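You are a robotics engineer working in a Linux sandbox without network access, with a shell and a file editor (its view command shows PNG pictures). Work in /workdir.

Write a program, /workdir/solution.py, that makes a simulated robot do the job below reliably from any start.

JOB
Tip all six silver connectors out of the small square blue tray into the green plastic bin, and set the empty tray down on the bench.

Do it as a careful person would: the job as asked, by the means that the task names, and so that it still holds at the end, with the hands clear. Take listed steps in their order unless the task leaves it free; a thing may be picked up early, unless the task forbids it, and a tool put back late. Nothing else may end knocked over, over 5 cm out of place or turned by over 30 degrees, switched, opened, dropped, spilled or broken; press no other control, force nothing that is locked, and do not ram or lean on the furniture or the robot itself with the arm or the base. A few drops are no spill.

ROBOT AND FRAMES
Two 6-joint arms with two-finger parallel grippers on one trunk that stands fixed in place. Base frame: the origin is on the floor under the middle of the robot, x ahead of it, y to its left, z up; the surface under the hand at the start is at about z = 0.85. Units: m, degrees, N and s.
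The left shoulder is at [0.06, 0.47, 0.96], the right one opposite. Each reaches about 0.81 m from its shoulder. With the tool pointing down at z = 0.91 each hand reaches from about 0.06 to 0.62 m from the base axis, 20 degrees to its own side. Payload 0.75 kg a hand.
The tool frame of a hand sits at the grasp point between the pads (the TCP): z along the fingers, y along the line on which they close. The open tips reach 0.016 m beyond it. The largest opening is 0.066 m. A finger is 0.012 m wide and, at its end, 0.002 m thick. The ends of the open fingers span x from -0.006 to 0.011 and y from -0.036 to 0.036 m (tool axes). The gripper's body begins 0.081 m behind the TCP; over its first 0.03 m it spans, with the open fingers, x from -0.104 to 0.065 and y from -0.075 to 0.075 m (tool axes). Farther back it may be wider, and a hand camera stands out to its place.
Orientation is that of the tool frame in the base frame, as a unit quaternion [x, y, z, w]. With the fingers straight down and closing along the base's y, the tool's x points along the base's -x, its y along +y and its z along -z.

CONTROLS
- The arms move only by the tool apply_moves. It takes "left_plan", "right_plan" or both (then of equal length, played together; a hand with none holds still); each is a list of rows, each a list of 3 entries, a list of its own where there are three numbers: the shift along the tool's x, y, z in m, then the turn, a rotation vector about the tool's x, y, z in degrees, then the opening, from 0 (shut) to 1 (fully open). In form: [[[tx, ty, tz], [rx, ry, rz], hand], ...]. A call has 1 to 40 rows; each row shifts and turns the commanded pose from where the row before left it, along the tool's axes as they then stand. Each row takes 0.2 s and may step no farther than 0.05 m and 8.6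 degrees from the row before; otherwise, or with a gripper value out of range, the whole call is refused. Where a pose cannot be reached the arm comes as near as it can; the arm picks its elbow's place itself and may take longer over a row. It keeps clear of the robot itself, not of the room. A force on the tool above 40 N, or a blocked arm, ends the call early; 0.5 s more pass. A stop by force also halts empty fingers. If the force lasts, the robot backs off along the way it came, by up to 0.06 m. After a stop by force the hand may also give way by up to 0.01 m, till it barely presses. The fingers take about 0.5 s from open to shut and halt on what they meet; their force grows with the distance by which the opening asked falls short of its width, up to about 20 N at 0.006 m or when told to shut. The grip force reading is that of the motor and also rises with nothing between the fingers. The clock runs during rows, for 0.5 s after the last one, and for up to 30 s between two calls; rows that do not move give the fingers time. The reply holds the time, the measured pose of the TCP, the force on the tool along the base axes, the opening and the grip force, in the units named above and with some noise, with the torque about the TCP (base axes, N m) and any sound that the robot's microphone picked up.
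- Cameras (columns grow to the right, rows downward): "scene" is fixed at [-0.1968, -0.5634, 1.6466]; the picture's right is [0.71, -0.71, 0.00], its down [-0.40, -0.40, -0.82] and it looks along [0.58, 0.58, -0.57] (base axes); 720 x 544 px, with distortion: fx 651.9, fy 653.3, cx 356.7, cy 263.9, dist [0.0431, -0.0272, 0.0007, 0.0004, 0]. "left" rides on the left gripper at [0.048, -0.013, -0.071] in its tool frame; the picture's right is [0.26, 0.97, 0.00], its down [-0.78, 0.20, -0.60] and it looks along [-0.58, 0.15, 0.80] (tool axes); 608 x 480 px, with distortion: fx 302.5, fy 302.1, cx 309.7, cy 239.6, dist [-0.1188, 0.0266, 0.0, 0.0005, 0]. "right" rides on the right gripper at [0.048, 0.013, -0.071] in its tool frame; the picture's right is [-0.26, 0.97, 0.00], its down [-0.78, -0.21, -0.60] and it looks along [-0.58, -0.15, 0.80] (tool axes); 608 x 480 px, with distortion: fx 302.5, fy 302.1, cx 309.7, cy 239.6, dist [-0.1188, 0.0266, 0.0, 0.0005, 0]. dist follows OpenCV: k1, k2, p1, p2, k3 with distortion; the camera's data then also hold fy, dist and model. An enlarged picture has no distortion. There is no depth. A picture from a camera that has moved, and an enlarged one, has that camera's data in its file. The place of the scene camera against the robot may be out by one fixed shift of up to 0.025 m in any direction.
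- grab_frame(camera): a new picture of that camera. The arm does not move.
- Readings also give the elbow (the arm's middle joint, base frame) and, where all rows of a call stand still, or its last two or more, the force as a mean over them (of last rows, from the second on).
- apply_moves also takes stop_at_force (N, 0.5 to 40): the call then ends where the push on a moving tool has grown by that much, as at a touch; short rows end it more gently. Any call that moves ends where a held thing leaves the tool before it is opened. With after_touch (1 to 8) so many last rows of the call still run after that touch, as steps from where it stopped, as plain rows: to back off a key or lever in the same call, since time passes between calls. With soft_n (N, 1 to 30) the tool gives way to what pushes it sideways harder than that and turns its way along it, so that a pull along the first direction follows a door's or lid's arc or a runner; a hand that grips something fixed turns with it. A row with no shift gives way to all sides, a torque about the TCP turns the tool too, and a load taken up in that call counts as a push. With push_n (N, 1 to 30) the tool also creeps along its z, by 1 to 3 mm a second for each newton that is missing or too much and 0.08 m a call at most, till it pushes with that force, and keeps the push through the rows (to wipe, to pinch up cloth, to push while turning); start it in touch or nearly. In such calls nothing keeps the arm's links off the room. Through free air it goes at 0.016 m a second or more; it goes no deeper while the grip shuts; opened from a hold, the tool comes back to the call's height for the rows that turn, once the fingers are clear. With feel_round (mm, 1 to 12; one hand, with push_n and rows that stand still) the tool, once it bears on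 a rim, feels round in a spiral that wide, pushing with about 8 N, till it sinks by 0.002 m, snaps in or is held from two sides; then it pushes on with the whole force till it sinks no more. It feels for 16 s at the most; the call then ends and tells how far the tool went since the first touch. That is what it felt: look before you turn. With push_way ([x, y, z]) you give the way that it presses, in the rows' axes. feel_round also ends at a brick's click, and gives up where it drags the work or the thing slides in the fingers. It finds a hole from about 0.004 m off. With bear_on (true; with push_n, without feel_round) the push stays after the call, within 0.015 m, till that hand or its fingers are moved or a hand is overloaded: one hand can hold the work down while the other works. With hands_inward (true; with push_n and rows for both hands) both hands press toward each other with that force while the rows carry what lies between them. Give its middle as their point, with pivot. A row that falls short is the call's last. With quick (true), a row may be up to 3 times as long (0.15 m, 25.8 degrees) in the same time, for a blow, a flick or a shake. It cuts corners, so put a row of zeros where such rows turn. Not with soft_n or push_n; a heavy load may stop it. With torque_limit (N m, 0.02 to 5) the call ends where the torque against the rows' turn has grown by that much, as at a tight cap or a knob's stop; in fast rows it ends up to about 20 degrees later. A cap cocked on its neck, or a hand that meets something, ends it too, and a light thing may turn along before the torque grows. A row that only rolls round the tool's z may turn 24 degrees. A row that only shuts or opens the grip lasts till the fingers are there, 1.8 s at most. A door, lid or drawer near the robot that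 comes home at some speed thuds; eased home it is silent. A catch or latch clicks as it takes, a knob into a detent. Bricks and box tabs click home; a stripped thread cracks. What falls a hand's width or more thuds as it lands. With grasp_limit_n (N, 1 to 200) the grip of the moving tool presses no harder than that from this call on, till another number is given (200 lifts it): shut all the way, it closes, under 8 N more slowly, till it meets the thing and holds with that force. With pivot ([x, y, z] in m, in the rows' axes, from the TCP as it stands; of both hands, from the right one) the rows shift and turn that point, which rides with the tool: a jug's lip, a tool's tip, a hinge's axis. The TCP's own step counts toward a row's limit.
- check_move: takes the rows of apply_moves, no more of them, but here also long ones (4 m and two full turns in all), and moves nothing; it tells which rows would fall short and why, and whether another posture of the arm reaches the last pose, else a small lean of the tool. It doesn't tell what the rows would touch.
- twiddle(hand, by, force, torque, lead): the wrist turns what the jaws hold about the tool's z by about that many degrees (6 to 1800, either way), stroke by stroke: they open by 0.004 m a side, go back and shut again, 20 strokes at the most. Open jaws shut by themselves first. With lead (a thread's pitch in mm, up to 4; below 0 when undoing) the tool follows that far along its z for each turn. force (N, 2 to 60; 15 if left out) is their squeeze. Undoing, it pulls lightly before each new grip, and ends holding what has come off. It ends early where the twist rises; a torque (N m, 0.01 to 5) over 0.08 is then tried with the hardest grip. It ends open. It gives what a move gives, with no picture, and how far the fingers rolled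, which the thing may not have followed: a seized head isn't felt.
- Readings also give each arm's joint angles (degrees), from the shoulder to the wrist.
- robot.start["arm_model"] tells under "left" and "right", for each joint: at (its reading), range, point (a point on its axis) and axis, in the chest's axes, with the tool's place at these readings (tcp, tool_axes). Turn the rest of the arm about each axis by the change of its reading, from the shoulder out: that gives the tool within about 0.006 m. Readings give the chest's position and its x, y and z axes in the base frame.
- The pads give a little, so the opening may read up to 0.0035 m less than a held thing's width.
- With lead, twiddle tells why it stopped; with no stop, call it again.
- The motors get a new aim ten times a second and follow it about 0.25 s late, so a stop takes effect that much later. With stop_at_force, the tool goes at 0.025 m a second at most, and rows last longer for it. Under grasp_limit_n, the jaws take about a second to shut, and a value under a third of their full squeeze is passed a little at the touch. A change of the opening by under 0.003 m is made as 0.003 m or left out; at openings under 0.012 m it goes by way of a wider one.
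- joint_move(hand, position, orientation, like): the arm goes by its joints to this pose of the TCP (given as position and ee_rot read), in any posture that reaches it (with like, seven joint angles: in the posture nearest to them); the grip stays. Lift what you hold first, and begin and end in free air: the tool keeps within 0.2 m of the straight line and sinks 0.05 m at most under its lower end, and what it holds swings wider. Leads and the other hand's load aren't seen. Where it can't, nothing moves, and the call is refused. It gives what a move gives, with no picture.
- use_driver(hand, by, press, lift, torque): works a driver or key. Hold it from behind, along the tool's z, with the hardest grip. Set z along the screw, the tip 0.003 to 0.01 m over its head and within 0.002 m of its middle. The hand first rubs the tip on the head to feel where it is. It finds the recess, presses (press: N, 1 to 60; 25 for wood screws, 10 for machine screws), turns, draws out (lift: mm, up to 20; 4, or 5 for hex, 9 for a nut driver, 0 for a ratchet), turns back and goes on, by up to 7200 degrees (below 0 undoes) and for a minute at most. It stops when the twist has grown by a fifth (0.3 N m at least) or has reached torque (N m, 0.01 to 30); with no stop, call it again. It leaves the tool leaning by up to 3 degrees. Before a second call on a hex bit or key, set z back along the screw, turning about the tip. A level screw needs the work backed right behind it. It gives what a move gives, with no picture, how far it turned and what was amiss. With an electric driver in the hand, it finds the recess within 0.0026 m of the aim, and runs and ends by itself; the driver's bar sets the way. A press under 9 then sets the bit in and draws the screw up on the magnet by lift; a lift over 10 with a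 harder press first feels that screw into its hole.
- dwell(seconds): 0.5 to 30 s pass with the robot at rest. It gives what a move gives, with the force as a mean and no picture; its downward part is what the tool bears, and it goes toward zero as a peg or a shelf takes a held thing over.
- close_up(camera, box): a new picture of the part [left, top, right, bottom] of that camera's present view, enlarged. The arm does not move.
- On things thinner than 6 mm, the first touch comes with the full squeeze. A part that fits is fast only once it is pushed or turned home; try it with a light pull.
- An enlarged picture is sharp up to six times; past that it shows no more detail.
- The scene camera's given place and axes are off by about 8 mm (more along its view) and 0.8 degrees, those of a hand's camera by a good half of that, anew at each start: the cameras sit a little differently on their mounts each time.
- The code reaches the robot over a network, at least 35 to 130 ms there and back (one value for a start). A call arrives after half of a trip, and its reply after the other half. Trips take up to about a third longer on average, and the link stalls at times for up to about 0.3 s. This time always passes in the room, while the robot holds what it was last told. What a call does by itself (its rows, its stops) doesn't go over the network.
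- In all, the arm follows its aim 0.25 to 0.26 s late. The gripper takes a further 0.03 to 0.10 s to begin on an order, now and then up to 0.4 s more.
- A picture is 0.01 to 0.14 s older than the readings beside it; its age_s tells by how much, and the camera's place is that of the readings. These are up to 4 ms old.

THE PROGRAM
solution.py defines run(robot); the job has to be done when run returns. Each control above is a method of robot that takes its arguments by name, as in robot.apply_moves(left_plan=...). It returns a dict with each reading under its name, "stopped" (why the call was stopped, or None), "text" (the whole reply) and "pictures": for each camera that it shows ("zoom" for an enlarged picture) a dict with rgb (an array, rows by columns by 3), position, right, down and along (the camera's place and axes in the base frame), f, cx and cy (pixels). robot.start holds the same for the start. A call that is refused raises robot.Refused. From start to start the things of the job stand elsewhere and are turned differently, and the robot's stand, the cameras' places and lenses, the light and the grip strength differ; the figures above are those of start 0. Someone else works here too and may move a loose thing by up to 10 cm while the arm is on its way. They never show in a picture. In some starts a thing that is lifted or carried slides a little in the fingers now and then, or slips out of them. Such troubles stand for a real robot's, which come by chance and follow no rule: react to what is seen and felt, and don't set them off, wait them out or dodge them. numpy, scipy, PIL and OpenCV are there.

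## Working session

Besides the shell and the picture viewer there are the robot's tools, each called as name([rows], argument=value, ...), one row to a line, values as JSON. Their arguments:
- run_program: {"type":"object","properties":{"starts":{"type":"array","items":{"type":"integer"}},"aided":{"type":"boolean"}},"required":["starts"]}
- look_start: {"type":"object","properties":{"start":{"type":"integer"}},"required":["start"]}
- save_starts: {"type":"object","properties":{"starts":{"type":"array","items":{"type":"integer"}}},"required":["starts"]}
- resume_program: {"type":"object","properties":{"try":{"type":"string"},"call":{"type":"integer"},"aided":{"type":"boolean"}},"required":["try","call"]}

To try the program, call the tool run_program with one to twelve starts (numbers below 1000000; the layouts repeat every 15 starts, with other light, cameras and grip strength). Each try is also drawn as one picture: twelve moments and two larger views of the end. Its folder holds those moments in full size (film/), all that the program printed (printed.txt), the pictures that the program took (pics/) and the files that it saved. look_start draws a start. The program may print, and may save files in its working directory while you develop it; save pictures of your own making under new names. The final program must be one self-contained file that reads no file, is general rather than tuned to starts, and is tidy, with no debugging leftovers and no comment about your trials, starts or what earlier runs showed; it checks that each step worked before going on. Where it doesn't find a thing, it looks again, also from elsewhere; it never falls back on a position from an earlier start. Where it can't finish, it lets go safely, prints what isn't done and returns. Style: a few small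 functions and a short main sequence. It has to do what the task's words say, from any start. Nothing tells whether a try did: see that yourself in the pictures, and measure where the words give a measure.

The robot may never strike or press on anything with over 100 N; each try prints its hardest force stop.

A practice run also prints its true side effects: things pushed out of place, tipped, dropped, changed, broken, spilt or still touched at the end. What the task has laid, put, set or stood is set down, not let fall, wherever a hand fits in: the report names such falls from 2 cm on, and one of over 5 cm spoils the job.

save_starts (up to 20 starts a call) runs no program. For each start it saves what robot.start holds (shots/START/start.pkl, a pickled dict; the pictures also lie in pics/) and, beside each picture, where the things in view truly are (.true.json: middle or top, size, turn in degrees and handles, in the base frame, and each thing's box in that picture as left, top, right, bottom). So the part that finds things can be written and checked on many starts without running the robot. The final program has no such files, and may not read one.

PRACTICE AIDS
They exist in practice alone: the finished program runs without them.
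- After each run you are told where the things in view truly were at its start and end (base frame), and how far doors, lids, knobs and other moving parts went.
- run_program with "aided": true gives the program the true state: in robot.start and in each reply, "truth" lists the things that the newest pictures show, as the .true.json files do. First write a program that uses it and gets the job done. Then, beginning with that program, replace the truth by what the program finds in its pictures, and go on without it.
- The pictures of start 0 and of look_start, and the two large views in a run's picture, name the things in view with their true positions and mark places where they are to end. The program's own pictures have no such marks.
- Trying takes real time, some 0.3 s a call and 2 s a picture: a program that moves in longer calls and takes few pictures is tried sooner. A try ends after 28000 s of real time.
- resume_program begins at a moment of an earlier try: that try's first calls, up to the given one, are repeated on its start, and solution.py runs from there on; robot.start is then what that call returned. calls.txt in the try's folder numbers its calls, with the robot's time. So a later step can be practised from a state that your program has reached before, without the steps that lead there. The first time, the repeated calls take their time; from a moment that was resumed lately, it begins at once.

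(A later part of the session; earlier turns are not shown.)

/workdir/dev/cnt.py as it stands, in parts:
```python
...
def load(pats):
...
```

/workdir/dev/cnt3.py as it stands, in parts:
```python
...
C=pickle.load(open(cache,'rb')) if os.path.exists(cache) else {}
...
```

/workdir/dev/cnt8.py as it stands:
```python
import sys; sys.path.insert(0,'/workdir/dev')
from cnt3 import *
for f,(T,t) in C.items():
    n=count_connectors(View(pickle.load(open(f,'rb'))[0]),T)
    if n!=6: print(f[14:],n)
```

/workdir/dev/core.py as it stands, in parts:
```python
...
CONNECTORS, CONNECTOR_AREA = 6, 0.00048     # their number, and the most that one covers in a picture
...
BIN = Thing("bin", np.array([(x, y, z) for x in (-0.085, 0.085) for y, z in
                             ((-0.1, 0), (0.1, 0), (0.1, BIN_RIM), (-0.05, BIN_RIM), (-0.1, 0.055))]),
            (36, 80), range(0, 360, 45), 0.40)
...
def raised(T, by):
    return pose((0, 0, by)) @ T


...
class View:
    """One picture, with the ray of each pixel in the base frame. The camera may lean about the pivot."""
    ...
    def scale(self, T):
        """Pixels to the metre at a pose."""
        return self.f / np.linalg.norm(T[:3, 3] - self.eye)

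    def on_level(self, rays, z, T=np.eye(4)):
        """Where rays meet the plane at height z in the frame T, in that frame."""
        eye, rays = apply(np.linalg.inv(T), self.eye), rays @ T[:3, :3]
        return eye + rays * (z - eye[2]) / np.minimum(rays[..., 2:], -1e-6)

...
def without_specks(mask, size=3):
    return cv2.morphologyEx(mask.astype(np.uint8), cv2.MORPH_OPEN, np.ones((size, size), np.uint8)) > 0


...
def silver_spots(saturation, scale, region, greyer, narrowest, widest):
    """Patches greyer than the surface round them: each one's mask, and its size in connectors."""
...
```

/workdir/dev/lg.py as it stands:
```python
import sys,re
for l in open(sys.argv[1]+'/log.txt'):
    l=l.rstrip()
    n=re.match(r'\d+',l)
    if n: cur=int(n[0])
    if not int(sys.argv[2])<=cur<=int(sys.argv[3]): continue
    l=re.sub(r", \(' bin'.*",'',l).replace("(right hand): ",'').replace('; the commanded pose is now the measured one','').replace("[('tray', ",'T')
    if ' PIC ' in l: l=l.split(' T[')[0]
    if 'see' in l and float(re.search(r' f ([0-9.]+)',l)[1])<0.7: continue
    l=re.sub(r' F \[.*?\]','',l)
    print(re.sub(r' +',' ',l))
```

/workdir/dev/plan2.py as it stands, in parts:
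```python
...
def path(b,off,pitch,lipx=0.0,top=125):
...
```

```bash
cd /workdir && cat dev/mp.py; cat dev/cnt3.py | head -60; python dev/mp.py /tmp/m.png 2 700 runs/028_start90/z054.pkl runs/028_start90/z057.pkl; python dev/mp.py /tmp/m2.png 3 500 runs/028_start93/p09{3,6,8}.pkl runs/028_start93/p1{09,11,26}.pkl
```

```text
import sys,cv2,numpy as np,pickle
def mont(ims,labels,cols,w,out):
    h=int(w*480/608); o=[]
    for im,l in zip(ims,labels):
        im=cv2.resize(np.ascontiguousarray(im[...,::-1]),(w,h),interpolation=cv2.INTER_AREA); cv2.putText(im,l,(3,h-5),0,0.45,(0,255,255),1); o.append(im)
    while len(o)%cols: o.append(np.zeros_like(o[0]))
    cv2.imwrite(out,np.vstack([np.hstack(o[i:i+cols]) for i in range(0,len(o),cols)]))
if __name__=='__main__':
    fs=sys.argv[4:]
    mont([pickle.load(open(f,'rb'))[0]['rgb'] for f in fs],[f[5:-4] for f in fs],int(sys.argv[2]),int(sys.argv[3]),sys.argv[1])
import pickle,glob,sys,os
sys.path.insert(0,'/workdir/dev')
from core import *
cache='/workdir/dev/cnt3.pkl'
C=pickle.load(open(cache,'rb')) if os.path.exists(cache) else {}
for f in sorted(glob.glob('/workdir/runs/0*_*/z*.pkl')):
    if f in C or int(f[14:17])<15: continue
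    p,t=pickle.load(open(f.replace('/z','/p'),'rb')); c,_=pickle.load(open(f,'rb'))
    C[f]=(sightings(View(p),BIN,3)[0].seen,t)
pickle.dump(C,open(cache,'wb'))
if __name__=='__main__':
  for f,(T,t) in C.items():
    v=View(pickle.load(open(f,'rb'))[0])
    scale=v.scale(raised(T,0.01)); floor=(abs(v.on_level(v.rays,0.01,T))<BIN.corners.max(axis=0)+0.002).all(-1)
    o=[]
    for s in silver_spots(v,scale,floor):
        a=s.sum()/scale**2*1e6; P=np.argwhere(s).astype(np.float32); r=np.sort(cv2.minAreaRect(P)[1])/scale*1e3
        if a>290 or a<150: o.append('%d(%.0fx%.0f h%d)'%(a,*r,cv2.contourArea(cv2.convexHull(P))/scale**2*1e6))
    print(f[14:],*o)
```

View /tmp/m.png

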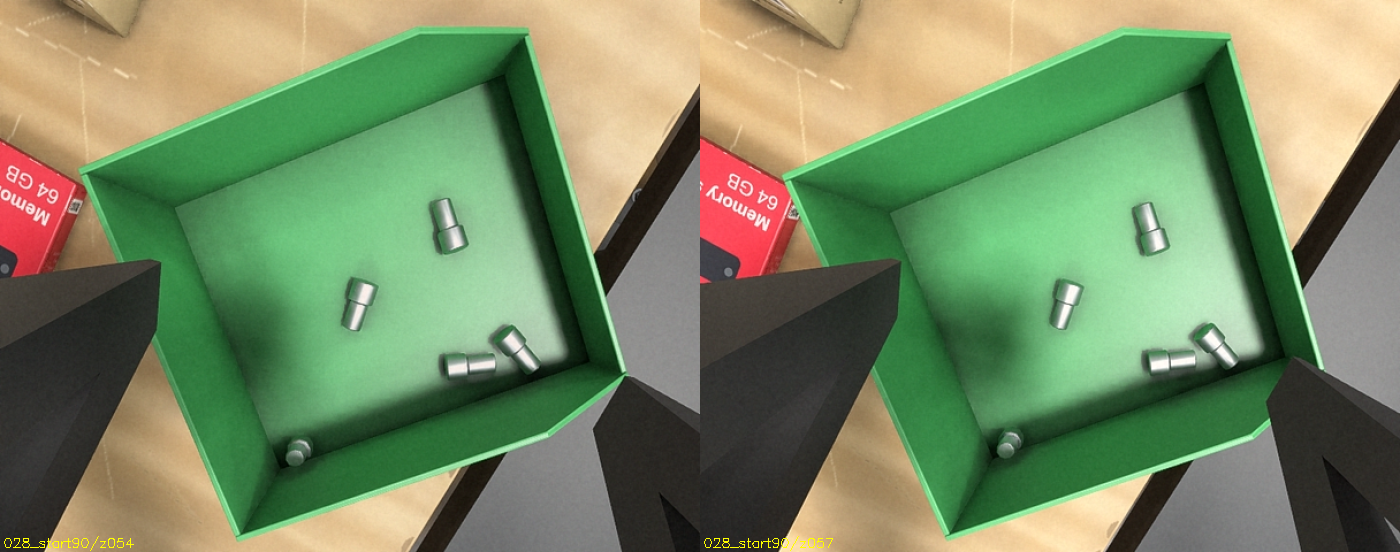

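View /tmp/m2.png

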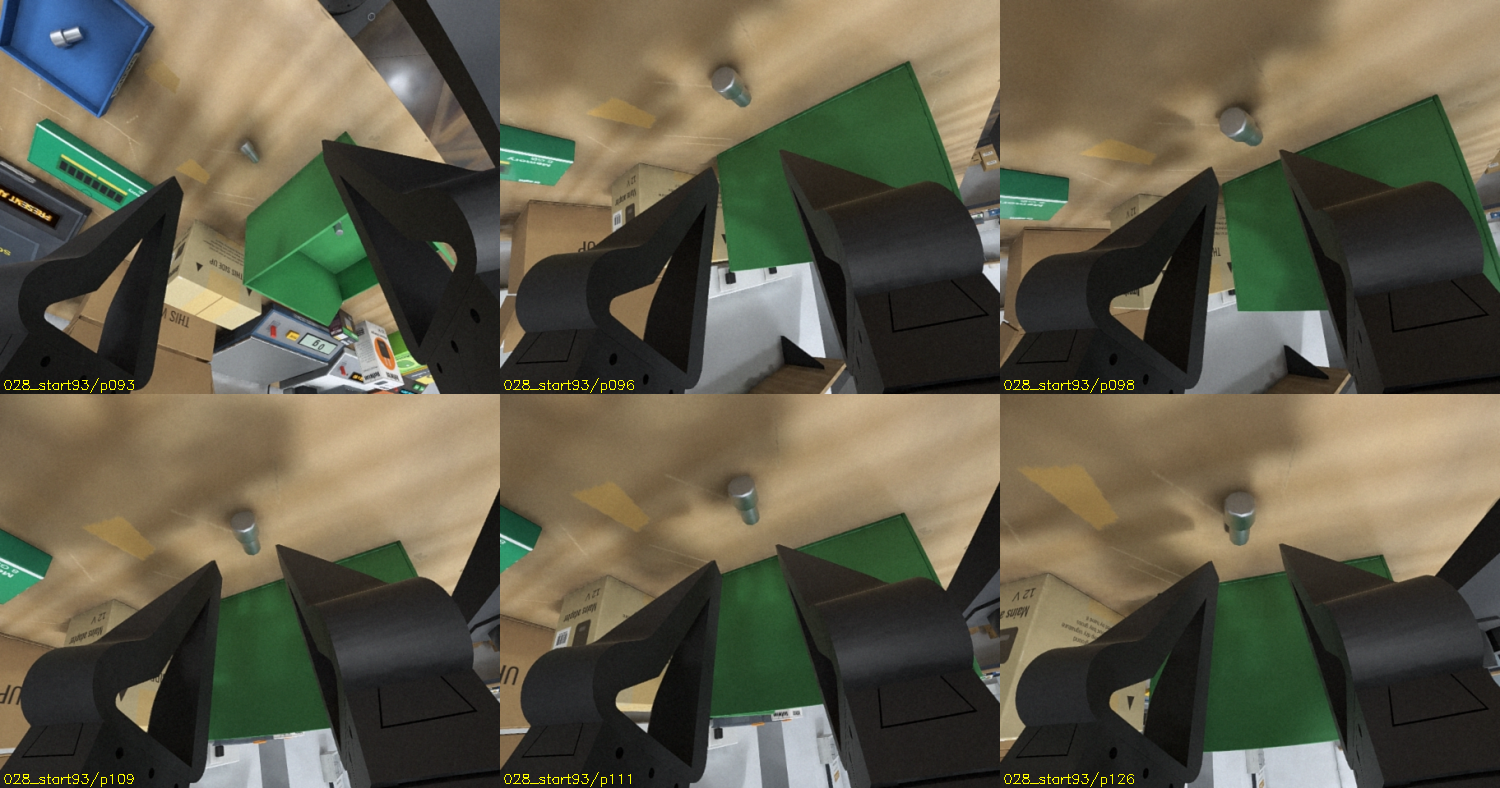

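```bash
cd /workdir && cat > dev/t1.py <<'E'
import sys; sys.path.insert(0,'/workdir/dev')
from cnt3 import *
ims=[]
for f in sys.argv[1:]:
    f='/workdir/'+f
    T,t=C[f]; c=pickle.load(open(f,'rb'))[0]; v=View(c)
    floor = (abs(v.on_level(v.rays, 0.01, T)) < BIN.corners.max(axis=0) + 0.002).all(axis=-1)
    im=c['rgb'][...,::-1].copy()
    sc=v.scale(raised(T,0.01))
    for s,size in silver_spots(v.saturation, sc, floor, 0.7, 0.005, 0.018):
        im[s]=(0,0,255); y,x=np.argwhere(s).mean(0); cv2.putText(im,'%.2f'%size,(int(x)+15,int(y)),0,0.5,(255,0,0),1)
        print(f[-20:],round(size,2),'sat',np.median(v.saturation[s]).round(),'val',np.percentile(v.value[s],[10,50,90]).round(), 'hue', np.median(v.hue[s]).round())
    ims.append(cv2.resize(im,(700,552)))
cv2.imwrite('/tmp/m.png',np.hstack(ims))
E
python dev/t1.py runs/028_start90/z054.pkl runs/028_start90/z057.pkl; python dev/cnt8.py
```

```text
028_start90/z054.pkl 0.53 sat 16.0 val [129. 178. 232.] hue 66.0
028_start90/z054.pkl 0.47 sat 16.0 val [131. 196. 246.] hue 59.0
028_start90/z054.pkl 0.42 sat 14.0 val [113. 193. 245.] hue 65.0
028_start90/z054.pkl 0.95 sat 28.0 val [ 78. 159. 243.] hue 62.0
028_start90/z054.pkl 0.33 sat 62.0 val [ 61. 100. 155.] hue 67.0
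028_start90/z057.pkl 0.52 sat 14.0 val [147. 197. 248.] hue 66.0
028_start90/z057.pkl 0.46 sat 13.0 val [145. 209. 253.] hue 64.0
028_start90/z057.pkl 0.43 sat 10.0 val [120. 202. 253.] hue 67.0
028_start90/z057.pkl 1.06 sat 30.0 val [ 80. 163. 252.] hue 62.0
028_start90/z057.pkl 0.33 sat 63.0 val [ 80. 119. 158.] hue 67.0
015_start45/z037.pkl 7
017_start43/z068.pkl 4
017_start43/z071.pkl 4
018_start43/z069.pkl 1
018_start43/z072.pkl 1
020_start62/z030.pkl 0
020_start62/z033.pkl 0
020_start64/z030.pkl 0
020_start64/z033.pkl 0
020_start65/z030.pkl 0
020_start65/z033.pkl 0
021_start67/z051.pkl 7
022_start72/z054.pkl 5
023_start72/z101.pkl 2
023_start72/z104.pkl 2
024_start72/z056.pkl 2
024_start72/z059.pkl 2
024_start72/z209.pkl 5
024_start72/z212.pkl 5
024_start80/z053.pkl 2
024_start80/z056.pkl 2
024_start84/z037.pkl 7
026_start72/z053.pkl 0
026_start72/z056.pkl 0
026_start72/z212.pkl 2
026_start72/z215.pkl 2
026_start85/z071.pkl 4
026_start85/z074.pkl 4
026_start90/z048.pkl 0
026_start90/z051.pkl 0
026_start90/z344.pkl 5
026_start90/z347.pkl 5
026_start91/z056.pkl 1
026_start91/z059.pkl 1
026_start91/z239.pkl 5
026_start91/z242.pkl 5
026_start93/z056.pkl 2
026_start93/z059.pkl 2
027_start85/z052.pkl 5
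027_start85/z055.pkl 5
028_start72/z056.pkl 3
028_start72/z059.pkl 3
028_start90/z054.pkl 5
028_start93/z056.pkl 4
028_start93/z059.pkl 4
028_start93/z185.pkl 5
028_start93/z188.pkl 5
028_start95/z068.pkl 4
028_start95/z071.pkl 4
```

View /tmp/m.png

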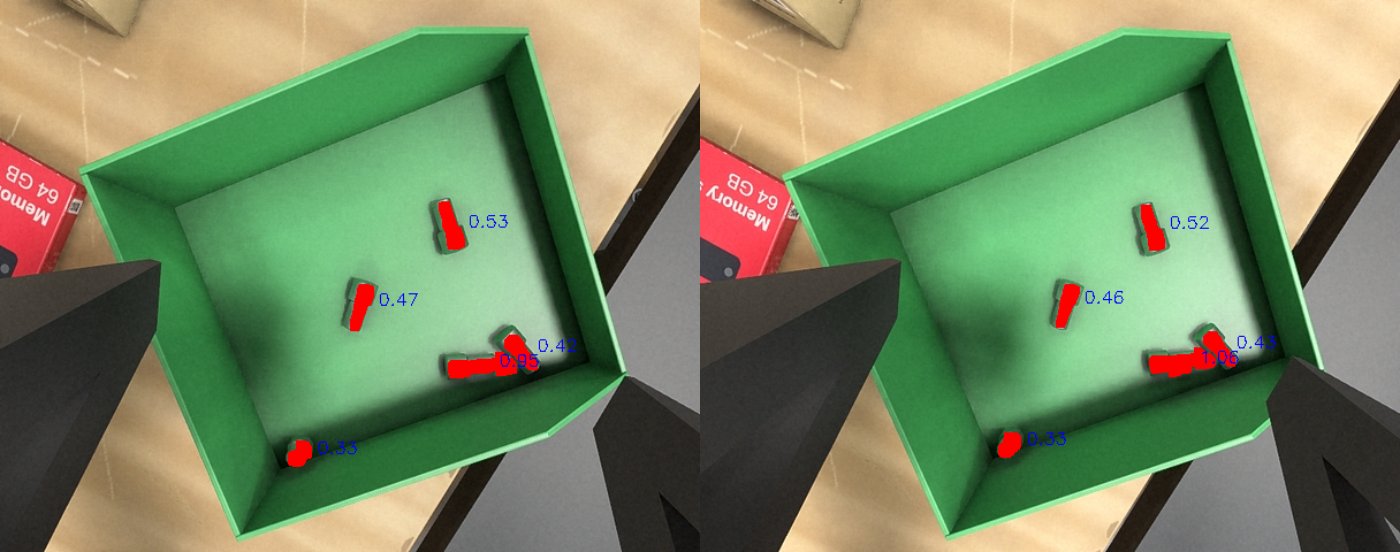

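```bash
cd /workdir && cat > dev/cnt9.py <<'E'
import sys; sys.path.insert(0,'/workdir/dev')
from cnt3 import *
import os
cache='/tmp/cnt9.pkl'
D=[]
for f,(T,t) in C.items():
    if not t: continue
    b=[x for x in t if x['name']=='returns bin']
    if not b: continue
    a=np.radians(b[0]['yaw']); R=np.array([[np.cos(a),-np.sin(a)],[np.sin(a),np.cos(a)]])
    P=np.array([(np.array(x['centre'][:2])-b[0]['centre'][:2])@R for x in t if x['name']=='camera connector']).reshape(-1,2)
    n=int(((abs(P[:,0])<.085)&(abs(P[:,1])<.1)).sum())
    v=View(pickle.load(open(f,'rb'))[0])
    floor=(abs(v.on_level(v.rays,0.01,T))<BIN.corners.max(axis=0)+0.002).all(-1)
    D.append((f[14:],n,v.rgb,v.saturation,v.value,v.scale(raised(T,0.01)),floor))
pickle.dump(D,open(cache,'wb'))
print(len(D))
for f,n,rgb,sat,val,sc,floor in D:
    s=[z for _,z in silver_spots(sat,sc,floor,.7,.005,.018) if z>.125]
    c=sum(int(np.ceil(z)) for z in s)
    if c!=n: print(f,n,c,np.round(s,2))
E
python dev/cnt9.py
```

```text
107
015_start45/z037.pkl 6 7 [0.67 0.6  0.49 0.48 0.62 0.51 0.44]
021_start67/z051.pkl 6 7 [0.6  0.55 0.41 0.49 0.61 1.03]
022_start72/z054.pkl 6 5 [0.67 0.44 0.67 0.49 0.71]
024_start84/z037.pkl 6 7 [0.76 1.63 0.58 0.21 0.5  0.54]
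028_start90/z057.pkl 5 6 [0.52 0.46 0.43 1.06 0.33]
```

```bash
cd /workdir && cat > dev/cnt10.py <<'E'
import sys,pickle; sys.path.insert(0,'/workdir/dev')
from core import *
from multiprocessing import Pool
D=pickle.load(open('/tmp/cnt9.pkl','rb'))
def job(a):
    g,nar,wid=a; out=[]
    for f,n,rgb,sat,val,sc,floor in D:
        out.append((f,n,[z for _,z in silver_spots(sat,sc,floor,g,nar,wid)]))
    return a,out
with Pool(4) as p:
    for a,out in p.map(job,list(product((.55,.62,.7),(.004,.005,.006),(.018,.024)))):
        r=[]
        for lo,unit in product((.125,.22),(.85,1,1.1)):
            d=np.array([sum(int(np.ceil(z/unit)) for z in s if z>lo)-n for f,n,s in out])
            r.append('%d/%d'%((d>0).sum(),(d<0).sum()))
        print(a,*r)
E
nproc; time python dev/cnt10.py; python dev/t1.py runs/015_start45/z037.pkl runs/021_start67/z051.pkl >/dev/null; cp /tmp/m.png /tmp/ma.png; python dev/t1.py runs/022_start72/z054.pkl runs/024_start84/z037.pkl >/dev/null; python -c "
import cv2,numpy as np
cv2.imwrite('/tmp/m.png',np.vstack([cv2.imread('/tmp/ma.png'),cv2.imread('/tmp/m.png')]))"
```

```text
2
(0.55, 0.004, 0.018) 2/5 1/5 1/7 1/10 0/10 0/12
(0.55, 0.004, 0.024) 8/4 8/4 7/8 6/8 5/8 4/12
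(0.55, 0.005, 0.018) 2/8 2/8 2/10 0/24 0/24 0/26
(0.55, 0.005, 0.024) 9/5 8/5 8/9 5/19 4/19 4/23
(0.55, 0.006, 0.018) 8/14 8/14 8/15 0/64 0/64 0/65
(0.55, 0.006, 0.024) 9/13 9/13 9/15 3/55 2/55 2/56
(0.62, 0.004, 0.018) 9/2 4/2 4/4 6/3 2/4 2/6
(0.62, 0.004, 0.024) 21/2 12/3 9/3 18/2 10/4 7/4
(0.62, 0.005, 0.018) 7/3 5/3 5/6 4/12 2/12 2/15
(0.62, 0.005, 0.024) 18/2 8/3 8/4 15/4 5/7 5/8
(0.62, 0.006, 0.018) 6/6 5/6 5/8 2/42 1/42 1/44
(0.62, 0.006, 0.024) 9/4 8/6 8/7 6/30 4/33 4/34
(0.7, 0.004, 0.018) 17/0 10/0 4/0 15/0 8/0 2/0
(0.7, 0.004, 0.024) 28/0 21/0 19/2 26/0 19/0 16/2
(0.7, 0.005, 0.018) 13/1 4/1 2/1 11/1 3/2 1/2
(0.7, 0.005, 0.024) 27/1 19/2 14/2 25/1 18/3 13/3
(0.7, 0.006, 0.018) 14/2 4/2 4/2 8/11 1/14 1/14
(0.7, 0.006, 0.024) 27/2 17/3 13/3 24/7 14/9 11/10
real	0m9.629s
user	0m17.465s
sys	0m0.509s
```

View /tmp/m.png

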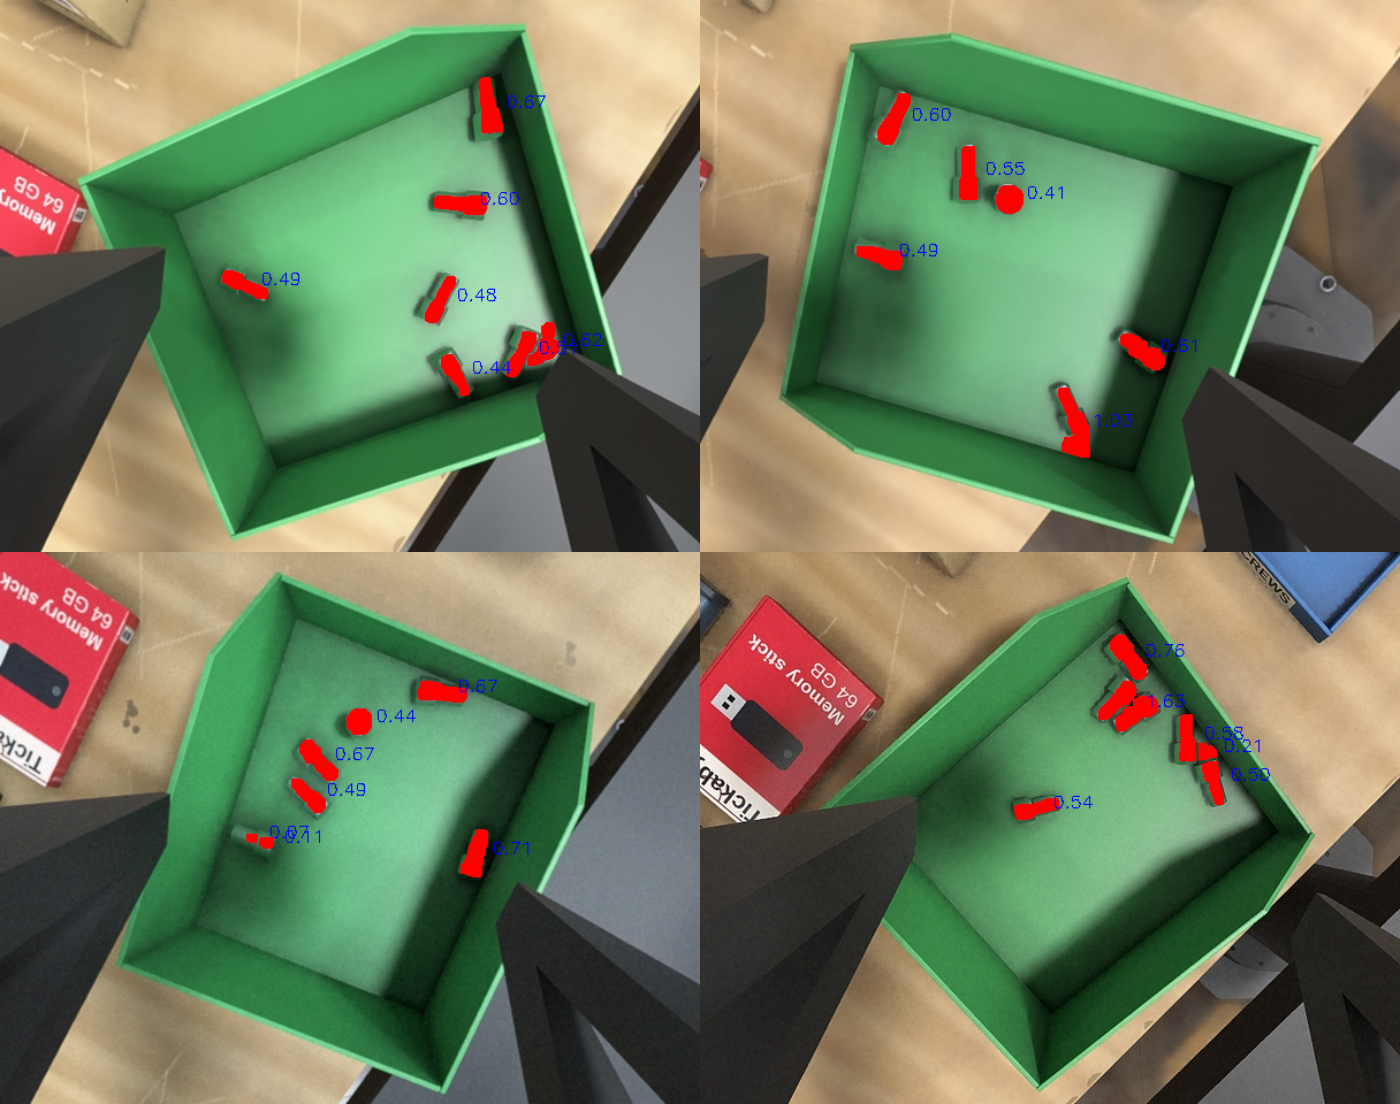

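```bash
cd /workdir && cat > dev/cnt11.py <<'E'
import sys,pickle; sys.path.insert(0,'/workdir/dev')
from core import *
from multiprocessing import Pool
D=pickle.load(open('/tmp/cnt9.pkl','rb'))
def job(a):
    g,nar,wid,floorsat,off=a; out=[]
    for f,n,rgb,sat,val,sc,floor in D:
        disc = cv2.getStructuringElement(cv2.MORPH_ELLIPSE, (int(wid * sc) | 1,) * 2)
        around = cv2.morphologyEx(sat.astype(np.uint8), cv2.MORPH_CLOSE, disc)
        silver = without_specks(floor & (sat < g * around-off) & (around > floorsat), round(nar * sc))
        count, labels = cv2.connectedComponents(silver.astype(np.uint8), connectivity=4)
        s=[cv2.contourArea(cv2.convexHull(np.argwhere(labels == l).astype(np.int32)))/sc**2/CONNECTOR_AREA for l in range(1,count)]
        out.append((f,n,s))
    return a,out
with Pool(2) as p:
    for a,out in p.map(job,[(g,n,w,0,o) for n in (.003,.004,.005) for w in (.016,.018) for g,o in ((.7,0),(.8,15),(.9,30),(1,40),(1,45))]):
        r=[]
        for lo,unit in product((.125,.17,.22),(.85,1,1.1)):
            d=np.array([sum(int(np.ceil(z/unit)) for z in s if z>lo)-n for f,n,s in out])
            r.append('%d/%d'%((d>0).sum(),(d<0).sum()))
        print(a,*r)
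E
time python dev/cnt11.py
```

```text
(0.7, 0.003, 0.016, 0, 0) 17/0 13/0 10/1 15/0 11/0 8/1 14/0 10/0 7/1
(0.8, 0.003, 0.016, 0, 15) 8/0 7/0 5/2 7/0 6/0 4/2 5/2 4/2 2/4
(0.9, 0.003, 0.016, 0, 30) 6/0 3/0 2/0 3/0 1/1 0/1 3/5 1/6 0/6
(1, 0.003, 0.016, 0, 40) 38/1 34/1 34/1 33/2 29/3 29/3 25/6 23/9 23/9
(1, 0.003, 0.016, 0, 45) 38/3 37/4 36/4 31/6 31/8 30/8 28/14 28/16 27/16
(0.7, 0.003, 0.018, 0, 0) 25/0 17/0 15/1 22/0 14/0 12/1 20/0 12/0 10/1
(0.8, 0.003, 0.018, 0, 15) 11/0 6/0 5/2 10/0 5/0 4/2 9/0 4/0 3/2
(0.9, 0.003, 0.018, 0, 30) 10/0 5/1 4/1 8/0 4/2 3/2 6/1 2/3 1/3
(1, 0.003, 0.018, 0, 40) 41/0 38/1 35/1 37/0 33/1 30/1 33/1 30/3 27/3
(1, 0.003, 0.018, 0, 45) 43/1 39/1 38/1 37/2 34/3 33/3 33/6 30/7 29/7
(0.7, 0.004, 0.016, 0, 0) 14/0 11/0 6/0 13/0 10/0 5/0 12/0 9/0 4/0
(0.8, 0.004, 0.016, 0, 15) 7/0 3/0 3/1 5/0 2/1 2/2 4/3 1/4 1/5
(0.9, 0.004, 0.016, 0, 30) 4/3 3/3 2/3 2/3 1/3 0/3 2/14 1/14 0/14
(1, 0.004, 0.016, 0, 40) 32/2 31/3 31/3 28/4 27/5 27/5 21/11 21/13 21/13
(1, 0.004, 0.016, 0, 45) 36/5 36/6 35/6 29/12 29/13 28/13 26/22 25/23 24/23
(0.7, 0.004, 0.018, 0, 0) 22/0 15/0 9/0 19/0 12/0 6/0 18/0 11/0 5/0
(0.8, 0.004, 0.018, 0, 15) 10/0 4/0 3/1 9/0 3/0 2/1 6/0 1/1 0/2
(0.9, 0.004, 0.018, 0, 30) 8/1 4/2 4/2 5/1 2/3 2/3 4/2 1/4 1/4
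(1, 0.004, 0.018, 0, 40) 38/0 33/1 32/1 35/0 31/2 30/2 30/4 26/6 25/6
(1, 0.004, 0.018, 0, 45) 41/4 38/4 37/4 35/5 32/5 31/5 32/11 29/11 28/11
(0.7, 0.005, 0.016, 0, 0) 11/1 6/1 5/1 7/1 2/1 1/1 6/2 2/3 1/3
(0.8, 0.005, 0.016, 0, 15) 5/2 3/2 3/4 3/3 1/3 1/5 2/11 0/11 0/13
(0.9, 0.005, 0.016, 0, 30) 6/3 5/3 5/3 1/12 0/12 0/12 1/28 0/28 0/28
(1, 0.005, 0.016, 0, 40) 33/4 32/4 32/4 21/12 20/12 19/12 15/28 15/29 14/29
(1, 0.005, 0.016, 0, 45) 35/8 35/8 34/8 25/26 25/26 23/26 22/36 22/36 19/36
(0.7, 0.005, 0.018, 0, 0) 15/1 6/1 4/1 15/1 6/1 4/1 11/1 3/2 1/2
(0.8, 0.005, 0.018, 0, 15) 8/2 2/2 2/4 5/2 0/3 0/5 5/4 0/5 0/7
(0.9, 0.005, 0.018, 0, 30) 9/3 7/4 6/4 4/6 2/7 1/7 3/15 1/16 0/16
(1, 0.005, 0.018, 0, 40) 37/1 34/2 34/2 31/5 27/6 27/6 24/14 19/15 19/15
(1, 0.005, 0.018, 0, 45) 38/4 35/4 35/4 28/11 24/11 24/11 26/21 21/21 21/21
real	0m12.711s
user	0m22.587s
sys	0m0.532s
```

```bash
cd /workdir && cat dev/st3.py; grep -n "stopped\|no longer" runs/028_start95/log.txt | cut -c1-200; python dev/fs.py 028
```

```text
import sys,glob,pickle,re,importlib,numpy as np
sys.path.insert(0,'/workdir/dev')
M=importlib.import_module(sys.argv[1])
from multiprocessing import Pool
def job(f):
    p,t=pickle.load(open(f,'rb'))
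    if not t: return []
    v=M.View(p); tr=[x for x in t if x['name']=='screws tray']
    P=v.on_level(v.rays,M.BENCH+M.LYING); c=P[215,310]
    C=[np.array(x['centre']) for x in t if x['name']=='camera connector' and x['centre'][2] in (0.857,0.864)]
    S=[s.mean(0) for s in M.strays(v,c,0.12)]
    out=[('true' if min([np.linalg.norm((x-m)[:2]) for x in C]+[1])<0.03 else 'false',f[14:-4],m[:2].round(3)) for m in S]
    for x in C:
        d=np.linalg.norm(P-x,axis=-1)
        if np.linalg.norm(x-c)<0.1 and v.black[d<0.025].mean()<0.15 and min([np.linalg.norm((x-m)[:2]) for m in S]+[1])>0.03: out.append(('miss',f[14:-4],x[:2]))
    return out
if __name__=='__main__':
    fs=[]
    for d in sorted(glob.glob('/workdir/runs/01[2-9]_*')+glob.glob('/workdir/runs/02*')):
        fs+=[f'{d}/p{int(l.split()[0]):03d}.pkl' for l in open(d+'/log.txt') if re.search('PIC right (find|spot_stray|find_stray)',l)]
    R=sum(Pool(2).map(job,fs),[])
    print(len(fs),{k:sum(r[0]==k for r in R) for k in ('true','false','miss')})
    for k in ('false','miss'): print(k,'; '.join(f'{r[1]}{r[2]}' for r in R if r[0]==k)[:2500])
58:36 41.9 r lift 10 [0.3999, -0.1995, 1.0185] trail [  0   0 -29] o 0.0 F [0.1, -2.9, -0.9] stopped in row 10 (right hand): the held thing left the tool; the commanded pose is now the measured one  [
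137:88 120.4 r pick_up 5 [0.4382, -0.0652, 0.8684] trail [-1  0  9] o 0.0357 F [1.9, 2.3, -0.7] stopped in row 5 (right hand): the force on the tool changed by as much as was asked; the commanded pose
139:90 123.9 r return_stray 10 [0.4232, -0.1068, 0.9189] trail [ 24  92 -12] o 0.0 F [-0.2, 1.6, 1.6] stopped in row 6 (right hand): the held thing left the tool; the commanded pose is now the measure
187:121 153.5 r pick_up 5 [0.4157, -0.0824, 0.8639] trail [-3 -3 10] o 0.0388 F [0.4, 0.3, -6.3] stopped in row 5 (right hand): the force on the tool changed by as much as was asked; the commanded pos
189:123 156.7 r return_stray 11 [0.4144, -0.0891, 0.9274] trail [ 13 112  -3] o 0.0 F [-8.7, -9.0, 1.9] stopped in row 6 (right hand): the held thing left the tool; the commanded pose is now the measu
237:154 188.7 r pick_up 5 [0.4099, -0.1007, 0.8705] trail [ 0  7 12] o 0.0315 F [0.5, 2.3, 2.5] stopped in row 5 (right hand): the force on the tool changed by as much as was asked; the commanded pose
264:173 210.9 r pick_up 5 [0.3447, -0.0497, 0.8642] trail [ 2 -1 10] o 0.0407 F [1.2, 1.8, -1.4] stopped in row 5 (right hand): the force on the tool changed by as much as was asked; the commanded pos
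pinch 27 dtrail [ 1.  7.  8. 20. 20.] F [ 3.  9. 15. 29. 31. 32.] Fgrip [ 3.  7. 15. 20. 24. 27.] stops 3.0
    [('028_85', 116, 20, 32, 27), ('028_85', 36, 19, 31, 8), ('028_85', 76, 19, 30, 20), ('028_85', 50, 19, 29, 21), ('028_85', 90, 20, 29, 23), ('028_90', 17, 8, 17, 19), ('028_95', 189, 8, 19, 17), ('028_90', 34, 8, 16, 18), ('028_72', 147, 7, 18, 17), ('028_93', 36, 7, 15, 17)]
pick_up 9 dtrail [ 2.   2.8  8.  16.6 19. ] F [ 2.  3.  3. 11. 12. 12.] Fgrip [ 1.  2.  4. 11. 11. 11.] stops 0.0
    [('028_93', 78, 3, 12, 11), ('028_72', 131, 11, 3, 11), ('028_72', 76, 16, 6, 11), ('028_72', 112, 11, 10, 1), ('028_95', 173, 2, 3, 7), ('028_95', 121, 3, 6, 4), ('028_72', 95, 19, 2, 4), ('028_95', 154, 8, 3, 2), ('028_95', 88, 7, 3, 2)]
     dtrail -9 1 n 0 got 0 stop 0.0 F 0
     dtrail 1 4 n 3 got 3 stop 0.0 F 6.0
     dtrail 4 7 n 0 got 0 stop 0.0 F 0
     dtrail 7 10 n 2 got 2 stop 0.0 F 3.0
     dtrail 10 30 n 4 got 3 stop 0.0 F 4.0
set_down 11 dtrail [ 3.  3.  5. 10. 13.] F [ 7.  9. 13. 17. 19. 19.] Fgrip [ 2.  3.  9. 10. 11. 11.] stops 0.0
    [('028_90', 47, 13, 19, 9), ('028_72', 49, 10, 17, 3), ('028_95', 61, 8, 17, 10), ('028_72', 160, 5, 13, 10), ('028_95', 202, 6, 13, 9), ('028_93', 178, 3, 13, 11), ('028_93', 49, 3, 12, 10), ('028_72', 190, 6, 12, 2), ('028_95', 232, 5, 10, 9), ('028_91', 79, 3, 9, 3)]
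return_stray 6 dtrail [13.  13.5 15.  19.  19. ] F [ 5.  5.  6. 10. 12. 12.] Fgrip [2. 3. 5. 6. 6. 6.] stops 0.0
    [('028_72', 79, 19, 12, 2), ('028_93', 81, 19, 8, 5), ('028_95', 176, 13, 5, 6), ('028_72', 115, 14, 6, 5), ('028_72', 134, 15, 6, 6), ('028_95', 157, 15, 6, 6)]
```

```bash
cd /workdir && python dev/lg.py runs/028_start95 76 215 | grep -v "spot_stray\| see \|find\|PIC" | cut -c1-150
```

```text
 stray [ 0.441 -0.068] err [ 2 -1 0] area 161 in tool [-134 -21 165]
 stray [ 0.348 -0.05 ] err [ 2 -2 0] area 215 in tool [-83 58 173]
 stray [ 0.44 -0.068] err [ 1 -1 0] area 192 in tool [-70 -22 184]
 sgrip closing 105 slant 40 open 0.036
81 113.9 r pick_up 8 [0.4369, -0.0685, 1.0143] trail [ 2 0 -14] o 0.0361 T[0.402, -0.195, 0.858], 177.0, 0)
82 115.9 r pick_up 7 [0.4183, -0.0731, 0.941] trail [2 1 8] o 0.0361 T[0.402, -0.195, 0.858], 177.0, 0)
 stray [ 0.442 -0.063] err [3 4 0] area 265 in tool [35 4 81]
84 117.2 r pick_up 3 [0.4247, -0.067, 0.9067] trail [0 1 7] o 0.0361 T[0.402, -0.195, 0.858], 177.0, 0)
 stray [ 0.442 -0.063] err [3 4 0] area 220 in tool [19 -1 49]
86 118.3 r pick_up 2 [0.4292, -0.069, 0.8888] trail [-3 -2 2] o 0.0361 T[0.402, -0.195, 0.858], 177.0, 0)
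 stray [ 0.442 -0.065] err [3 2 0] area 228 in tool [10 0 33]
88 120.4 r pick_up 5 [0.4382, -0.0652, 0.8684] trail [-1 0 9] o 0.0357 stopped in row 5 the force on the tool changed by as much as was asked; the com
89 121.8 r grip 3 [0.4379, -0.0655, 0.8684] trail [0 0 0] o 0.0171 T[0.402, -0.195, 0.858], 177.0, 0)
90 123.9 r return_stray 10 [0.4232, -0.1068, 0.9189] trail [ 24 92 -12] o 0.0 stopped in row 6 the held thing left the tool T[0.402, -0.195, 0.858], 1
91 125.3 r grip 3 [0.4229, -0.1076, 0.9184] trail [ 0 -1 -1] o 0.008 T[0.402, -0.195, 0.858], 177.0, 0)
 stray [ 0.43 -0.075] err [ 2 -1 0] area 182 in tool [-118 -19 170]
 stray [ 0.347 -0.049] err [ 1 -1 0] area 251 in tool [-80 58 177]
 stray [ 0.431 -0.074] err [3 0 0] area 185 in tool [-69 -25 169]
 sgrip closing 105 slant 25 open 0.028
99 133.3 r pick_up 6 [0.4308, -0.0733, 1.0198] trail [ 1 1 -9] o 0.0281 T[0.402, -0.195, 0.858], 177.0, 0)
100 135.2 r pick_up 7 [0.4122, -0.0801, 0.9277] trail [ 1 0 -6] o 0.0281 T[0.402, -0.195, 0.858], 177.0, 0)
 stray [ 0.431 -0.074] err [3 0 0] area 136 in tool [11 1 73]
102 136.3 r pick_up 2 [0.4186, -0.075, 0.9218] trail [-1 1 8] o 0.0281 T[0.402, -0.195, 0.858], 177.0, 0)
 stray [ 0.43 -0.074] err [2 0 0] area 154 in tool [18 -3 63]
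104 137.4 r pick_up 2 [0.4239, -0.0751, 0.893] trail [-2 2 7] o 0.0281 T[0.402, -0.195, 0.858], 177.0, 0)
106 139.0 r grip 3 [0.4251, -0.0754, 0.8924] trail [0 1 7] o 0.0361 T[0.402, -0.195, 0.858], 177.0, 0)
 stray [ 0.43 -0.074] err [2 0 0] area 164 in tool [-119 -20 169]
 stray [ 0.347 -0.048] err [1 0 0] area 235 in tool [-81 58 175]
 stray [ 0.43 -0.074] err [2 0 0] area 188 in tool [-68 -24 171]
 sgrip closing 150 slant 40 open 0.039
114 147.2 r pick_up 7 [0.4272, -0.0769, 1.0161] trail [ 0 2 -12] o 0.0391 T[0.402, -0.195, 0.858], 177.0, 0)
115 149.1 r pick_up 7 [0.4168, -0.0931, 0.942] trail [0 3 9] o 0.0391 T[0.402, -0.195, 0.858], 177.0, 0)
 stray [ 0.422 -0.073] err [-6 1 0] area 215 in tool [41 6 77]
117 150.4 r pick_up 3 [0.4164, -0.0891, 0.9084] trail [2 1 9] o 0.0391 T[0.402, -0.195, 0.858], 177.0, 0)
 stray [ 0.421 -0.075] err [-7 -1 0] area 131 in tool [22 3 49]
119 151.6 r pick_up 2 [0.4139, -0.0847, 0.8908] trail [0 0 7] o 0.0391 T[0.402, -0.195, 0.858], 177.0, 0)
 stray [ 0.421 -0.074] err [-7 0 0] area 124 in tool [12 -1 34]
121 153.5 r pick_up 5 [0.4157, -0.0824, 0.8639] trail [-3 -3 10] o 0.0388 stopped in row 5 the force on the tool changed by as much as was asked; the 
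122 154.8 r grip 3 [0.4156, -0.0823, 0.8641] trail [0 0 0] o 0.0175 T[0.402, -0.195, 0.858], 177.0, 0)
123 156.7 r return_stray 11 [0.4144, -0.0891, 0.9274] trail [ 13 112 -3] o 0.0 stopped in row 6 the held thing left the tool T[0.402, -0.195, 0.858], 
124 158.0 r grip 3 [0.4148, -0.0883, 0.9278] trail [0 1 0] o 0.008 T[0.402, -0.195, 0.858], 177.0, 0)
 stray [ 0.41 -0.101] err [3 0 0] area 171 in tool [-84 -22 171]
 stray [ 0.348 -0.05 ] err [ 2 -2 0] area 225 in tool [-78 59 172]
 stray [ 0.411 -0.102] err [ 4 -1 0] area 185 in tool [-64 -23 164]
 sgrip closing 90 slant 40 open 0.028
132 166.9 r pick_up 10 [0.4069, -0.0989, 1.0233] trail [ 2 3 -5] o 0.0281 T[0.402, -0.195, 0.858], 177.0, 0)
133 168.9 r pick_up 7 [0.3868, -0.0988, 0.9386] trail [2 3 6] o 0.0281 T[0.402, -0.195, 0.858], 177.0, 0)
 stray [ 0.415 -0.099] err [8 2 0] area 145 in tool [31 -1 81]
135 170.2 r pick_up 3 [0.3993, -0.0978, 0.9062] trail [1 4 4] o 0.0281 T[0.402, -0.195, 0.858], 177.0, 0)
 stray [ 0.412 -0.1 ] err [5 1 0] area 139 in tool [22 -3 46]
137 171.1 r pick_up 1 [0.4014, -0.0996, 0.8926] trail [1 5 4] o 0.0281 T[0.402, -0.195, 0.858], 177.0, 0)
139 172.6 r grip 3 [0.4012, -0.1004, 0.8918] trail [1 5 3] o 0.0361 T[0.402, -0.195, 0.858], 177.0, 0)
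 stray [ 0.41 -0.102] err [ 3 -1 0] area 173 in tool [-85 -23 171]
 stray [ 0.348 -0.049] err [ 2 -1 0] area 220 in tool [-80 58 172]
 stray [ 0.41 -0.102] err [ 3 -1 0] area 178 in tool [-66 -24 166]
 sgrip closing 75 slant 40 open 0.031
147 181.9 r pick_up 11 [0.4047, -0.0986, 1.0295] trail [0 2 1] o 0.0312 T[0.402, -0.195, 0.858], 177.0, 0)
148 183.9 r pick_up 7 [0.3869, -0.0939, 0.9365] trail [2 1 3] o 0.0312 T[0.402, -0.195, 0.858], 177.0, 0)
 stray [ 0.415 -0.1 ] err [8 1 0] area 159 in tool [29 1 80]
150 185.2 r pick_up 3 [0.3983, -0.0928, 0.9077] trail [0 5 3] o 0.0312 T[0.402, -0.195, 0.858], 177.0, 0)
 stray [ 0.415 -0.102] err [ 8 -1 0] area 131 in tool [18 -5 51]
152 186.3 r pick_up 2 [0.4051, -0.0991, 0.8936] trail [0 5 4] o 0.0312 T[0.402, -0.195, 0.858], 177.0, 0)
 stray [ 0.416 -0.104] err [ 9 -3 0] area 127 in tool [15 -2 36]
154 188.7 r pick_up 5 [0.4099, -0.1007, 0.8705] trail [ 0 7 12] o 0.0315 stopped in row 5 the force on the tool changed by as much as was asked; the c
155 190.0 r grip 3 [0.41, -0.1011, 0.8706] trail [0 0 0] o 0.0118 T[0.402, -0.195, 0.858], 177.0, 0)
156 192.2 r return_stray 8 [0.3988, -0.1952, 0.9237] trail [ 0 1 -7] o 0.0114 T[0.402, -0.195, 0.858], 177.0, 0)
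157 193.9 r return_stray 6 [0.4019, -0.196, 0.8878] trail [2 0 8] o 0.0114 T[0.402, -0.195, 0.858], 177.0, 0)
158 195.3 r grip 3 [0.4017, -0.196, 0.886] trail [2 0 6] o 0.0194 T[0.402, -0.195, 0.858], 177.0, 0)
 stray [ 0.349 -0.05 ] err [ 3 -2 0] area 200 in tool [-84 59 176]
 stray [ 0.349 -0.048] err [3 0 0] area 245 in tool [-69 -23 175]
 sgrip closing 150 slant 25 open 0.041
166 204.4 r pick_up 5 [0.3494, -0.0477, 1.0165] trail [ 0 1 -12] o 0.0407 T[0.402, -0.195, 0.858], 177.0, 0)
167 206.3 r pick_up 7 [0.34, -0.0658, 0.9351] trail [1 0 2] o 0.0407 T[0.402, -0.195, 0.858], 177.0, 0)
 stray [ 0.344 -0.049] err [-2 -1 0] area 242 in tool [18 4 78]
169 207.5 r pick_up 2 [0.3407, -0.059, 0.9165] trail [ 2 0 10] o 0.0407 T[0.402, -0.195, 0.858], 177.0, 0)
 stray [ 0.343 -0.05 ] err [-3 -2 0] area 221 in tool [18 2 57]
171 208.6 r pick_up 2 [0.3401, -0.0577, 0.891] trail [ 1 -2 8] o 0.0407 T[0.402, -0.195, 0.858], 177.0, 0)
 stray [ 0.344 -0.05 ] err [-2 -2 0] area 197 in tool [ 6 0 35]
173 210.9 r pick_up 5 [0.3447, -0.0497, 0.8642] trail [ 2 -1 10] o 0.0407 stopped in row 5 the force on the tool changed by as much as was asked; the 
174 212.2 r grip 3 [0.3451, -0.0512, 0.8644] trail [ 0 -2 0] o 0.0137 T[0.402, -0.195, 0.858], 177.0, 0)
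175 215.4 r return_stray 13 [0.3801, -0.2193, 0.926] trail [ 1 1 -5] o 0.0137 T[0.402, -0.195, 0.858], 177.0, 0)
176 217.3 r return_stray 6 [0.379, -0.2222, 0.8865] trail [-1 0 8] o 0.0137 T[0.402, -0.195, 0.858], 177.0, 0)
177 218.5 r grip 3 [0.3785, -0.2218, 0.8854] trail [-1 0 7] o 0.0217 T[0.402, -0.195, 0.858], 177.0, 0)
181 225.4 r pinch 11 [0.2796, -0.2478, 0.9425] trail [-1 0 7] o 0.0661 T[0.402, -0.195, 0.858], 177.0, 0)
183 227.4 r pinch 6 [0.3417, -0.246, 0.9218] trail [-3 -5 5] o 0.0186 T[0.402, -0.195, 0.858], 177.0, 0)
185 228.7 r pinch 3 [0.3704, -0.2426, 0.9002] trail [-3 -4 5] o 0.0186 T[0.402, -0.195, 0.858], 177.0, 0)
187 229.8 r pinch 2 [0.3825, -0.2432, 0.8927] trail [-2 -3 5] o 0.0186 T[0.402, -0.195, 0.858], 177.0, 0)
189 231.6 r pinch 6 [0.4049, -0.2416, 0.8724] trail [ 0 1 13] o 0.0182 T[0.401, -0.188, 0.858], 177.0, 0)
190 233.0 r grip 3 [0.4061, -0.2407, 0.8727] trail [ 1 1 13] o 0.0023 T[0.401, -0.194, 0.858], 177.0, 0)
191 235.6 r lift 10 [0.4051, -0.2409, 1.0359] trail [ -1 0 -12] o 0.0023 T[0.399, -0.191, 1.021], 179.0, 1)
 path D 0.672 nose 0 back [0, 0, 0, 0, 0, 0, 0, 0, 0, 0, 0, 0, 0]
194 238.8 r carry_to_bin 12 [0.4299, 0.0359, 1.0464] trail [-3 -2 0] o 0.0023 T[0.395, 0.072, 1.037], -143.0, 1)
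 path D 0.672 nose 0 back [0, 0, 0, 0, 0, 0, 0, 0, 0, 0, 0, 0, 0]
196 247.3 r tip_out 39 [0.3072, 0.1408, 1.1095] trail [-2 -1 0] o 0.0023 thud, thud T[0.353, 0.116, 1.069], -106.0, 119)
197 248.5 r grip 3 [0.3067, 0.1412, 1.1101] trail [-2 -1 1] o 0.0023 T[0.352, 0.116, 1.07], -106.0, 119)
198 254.0 r tip_out 25 [0.4333, 0.042, 1.0448] trail [ 0 4 -21] o 0.0023 T[0.398, 0.078, 1.033], -142.0, 1)
199 257.0 r bring_over 12 [0.4059, -0.2362, 1.0426] trail [ 0 5 -5] o 0.0023 T[0.4, -0.186, 1.027], 180.0, 2)
201 259.3 r set_down 8 [0.4052, -0.2406, 0.9115] trail [-1 0 9] o 0.0023 T[0.4, -0.193, 0.896], 178.0, 3)
202 261.1 r set_down 6 [0.4086, -0.2373, 0.8759] trail [ 1 4 15] o 0.0023 T[0.403, -0.191, 0.858], 178.0, 0)
203 262.4 r grip 3 [0.4081, -0.2385, 0.8725] trail [ 1 3 12] o 0.0182 T[0.404, -0.191, 0.858], 178.0, 0)
207 269.6 r withdraw 9 [0.3059, -0.4678, 1.1529] trail [ 6 2 -6] o 0.0657 T[0.404, -0.191, 0.858], 178.0, 0)
208 274.7 l count_missing 23 [0.3525, 0.1315, 1.1495] trail [-5 -4 -8] o 0.0661 T[0.404, -0.191, 0.858], 178.0, 0)
 count 6
213 282.1 l locate 5 [0.183, 0.2538, 1.201] trail [ 2 -9 -4] o 0.0661 T[0.404, -0.191, 0.858], 178.0, 0)
```

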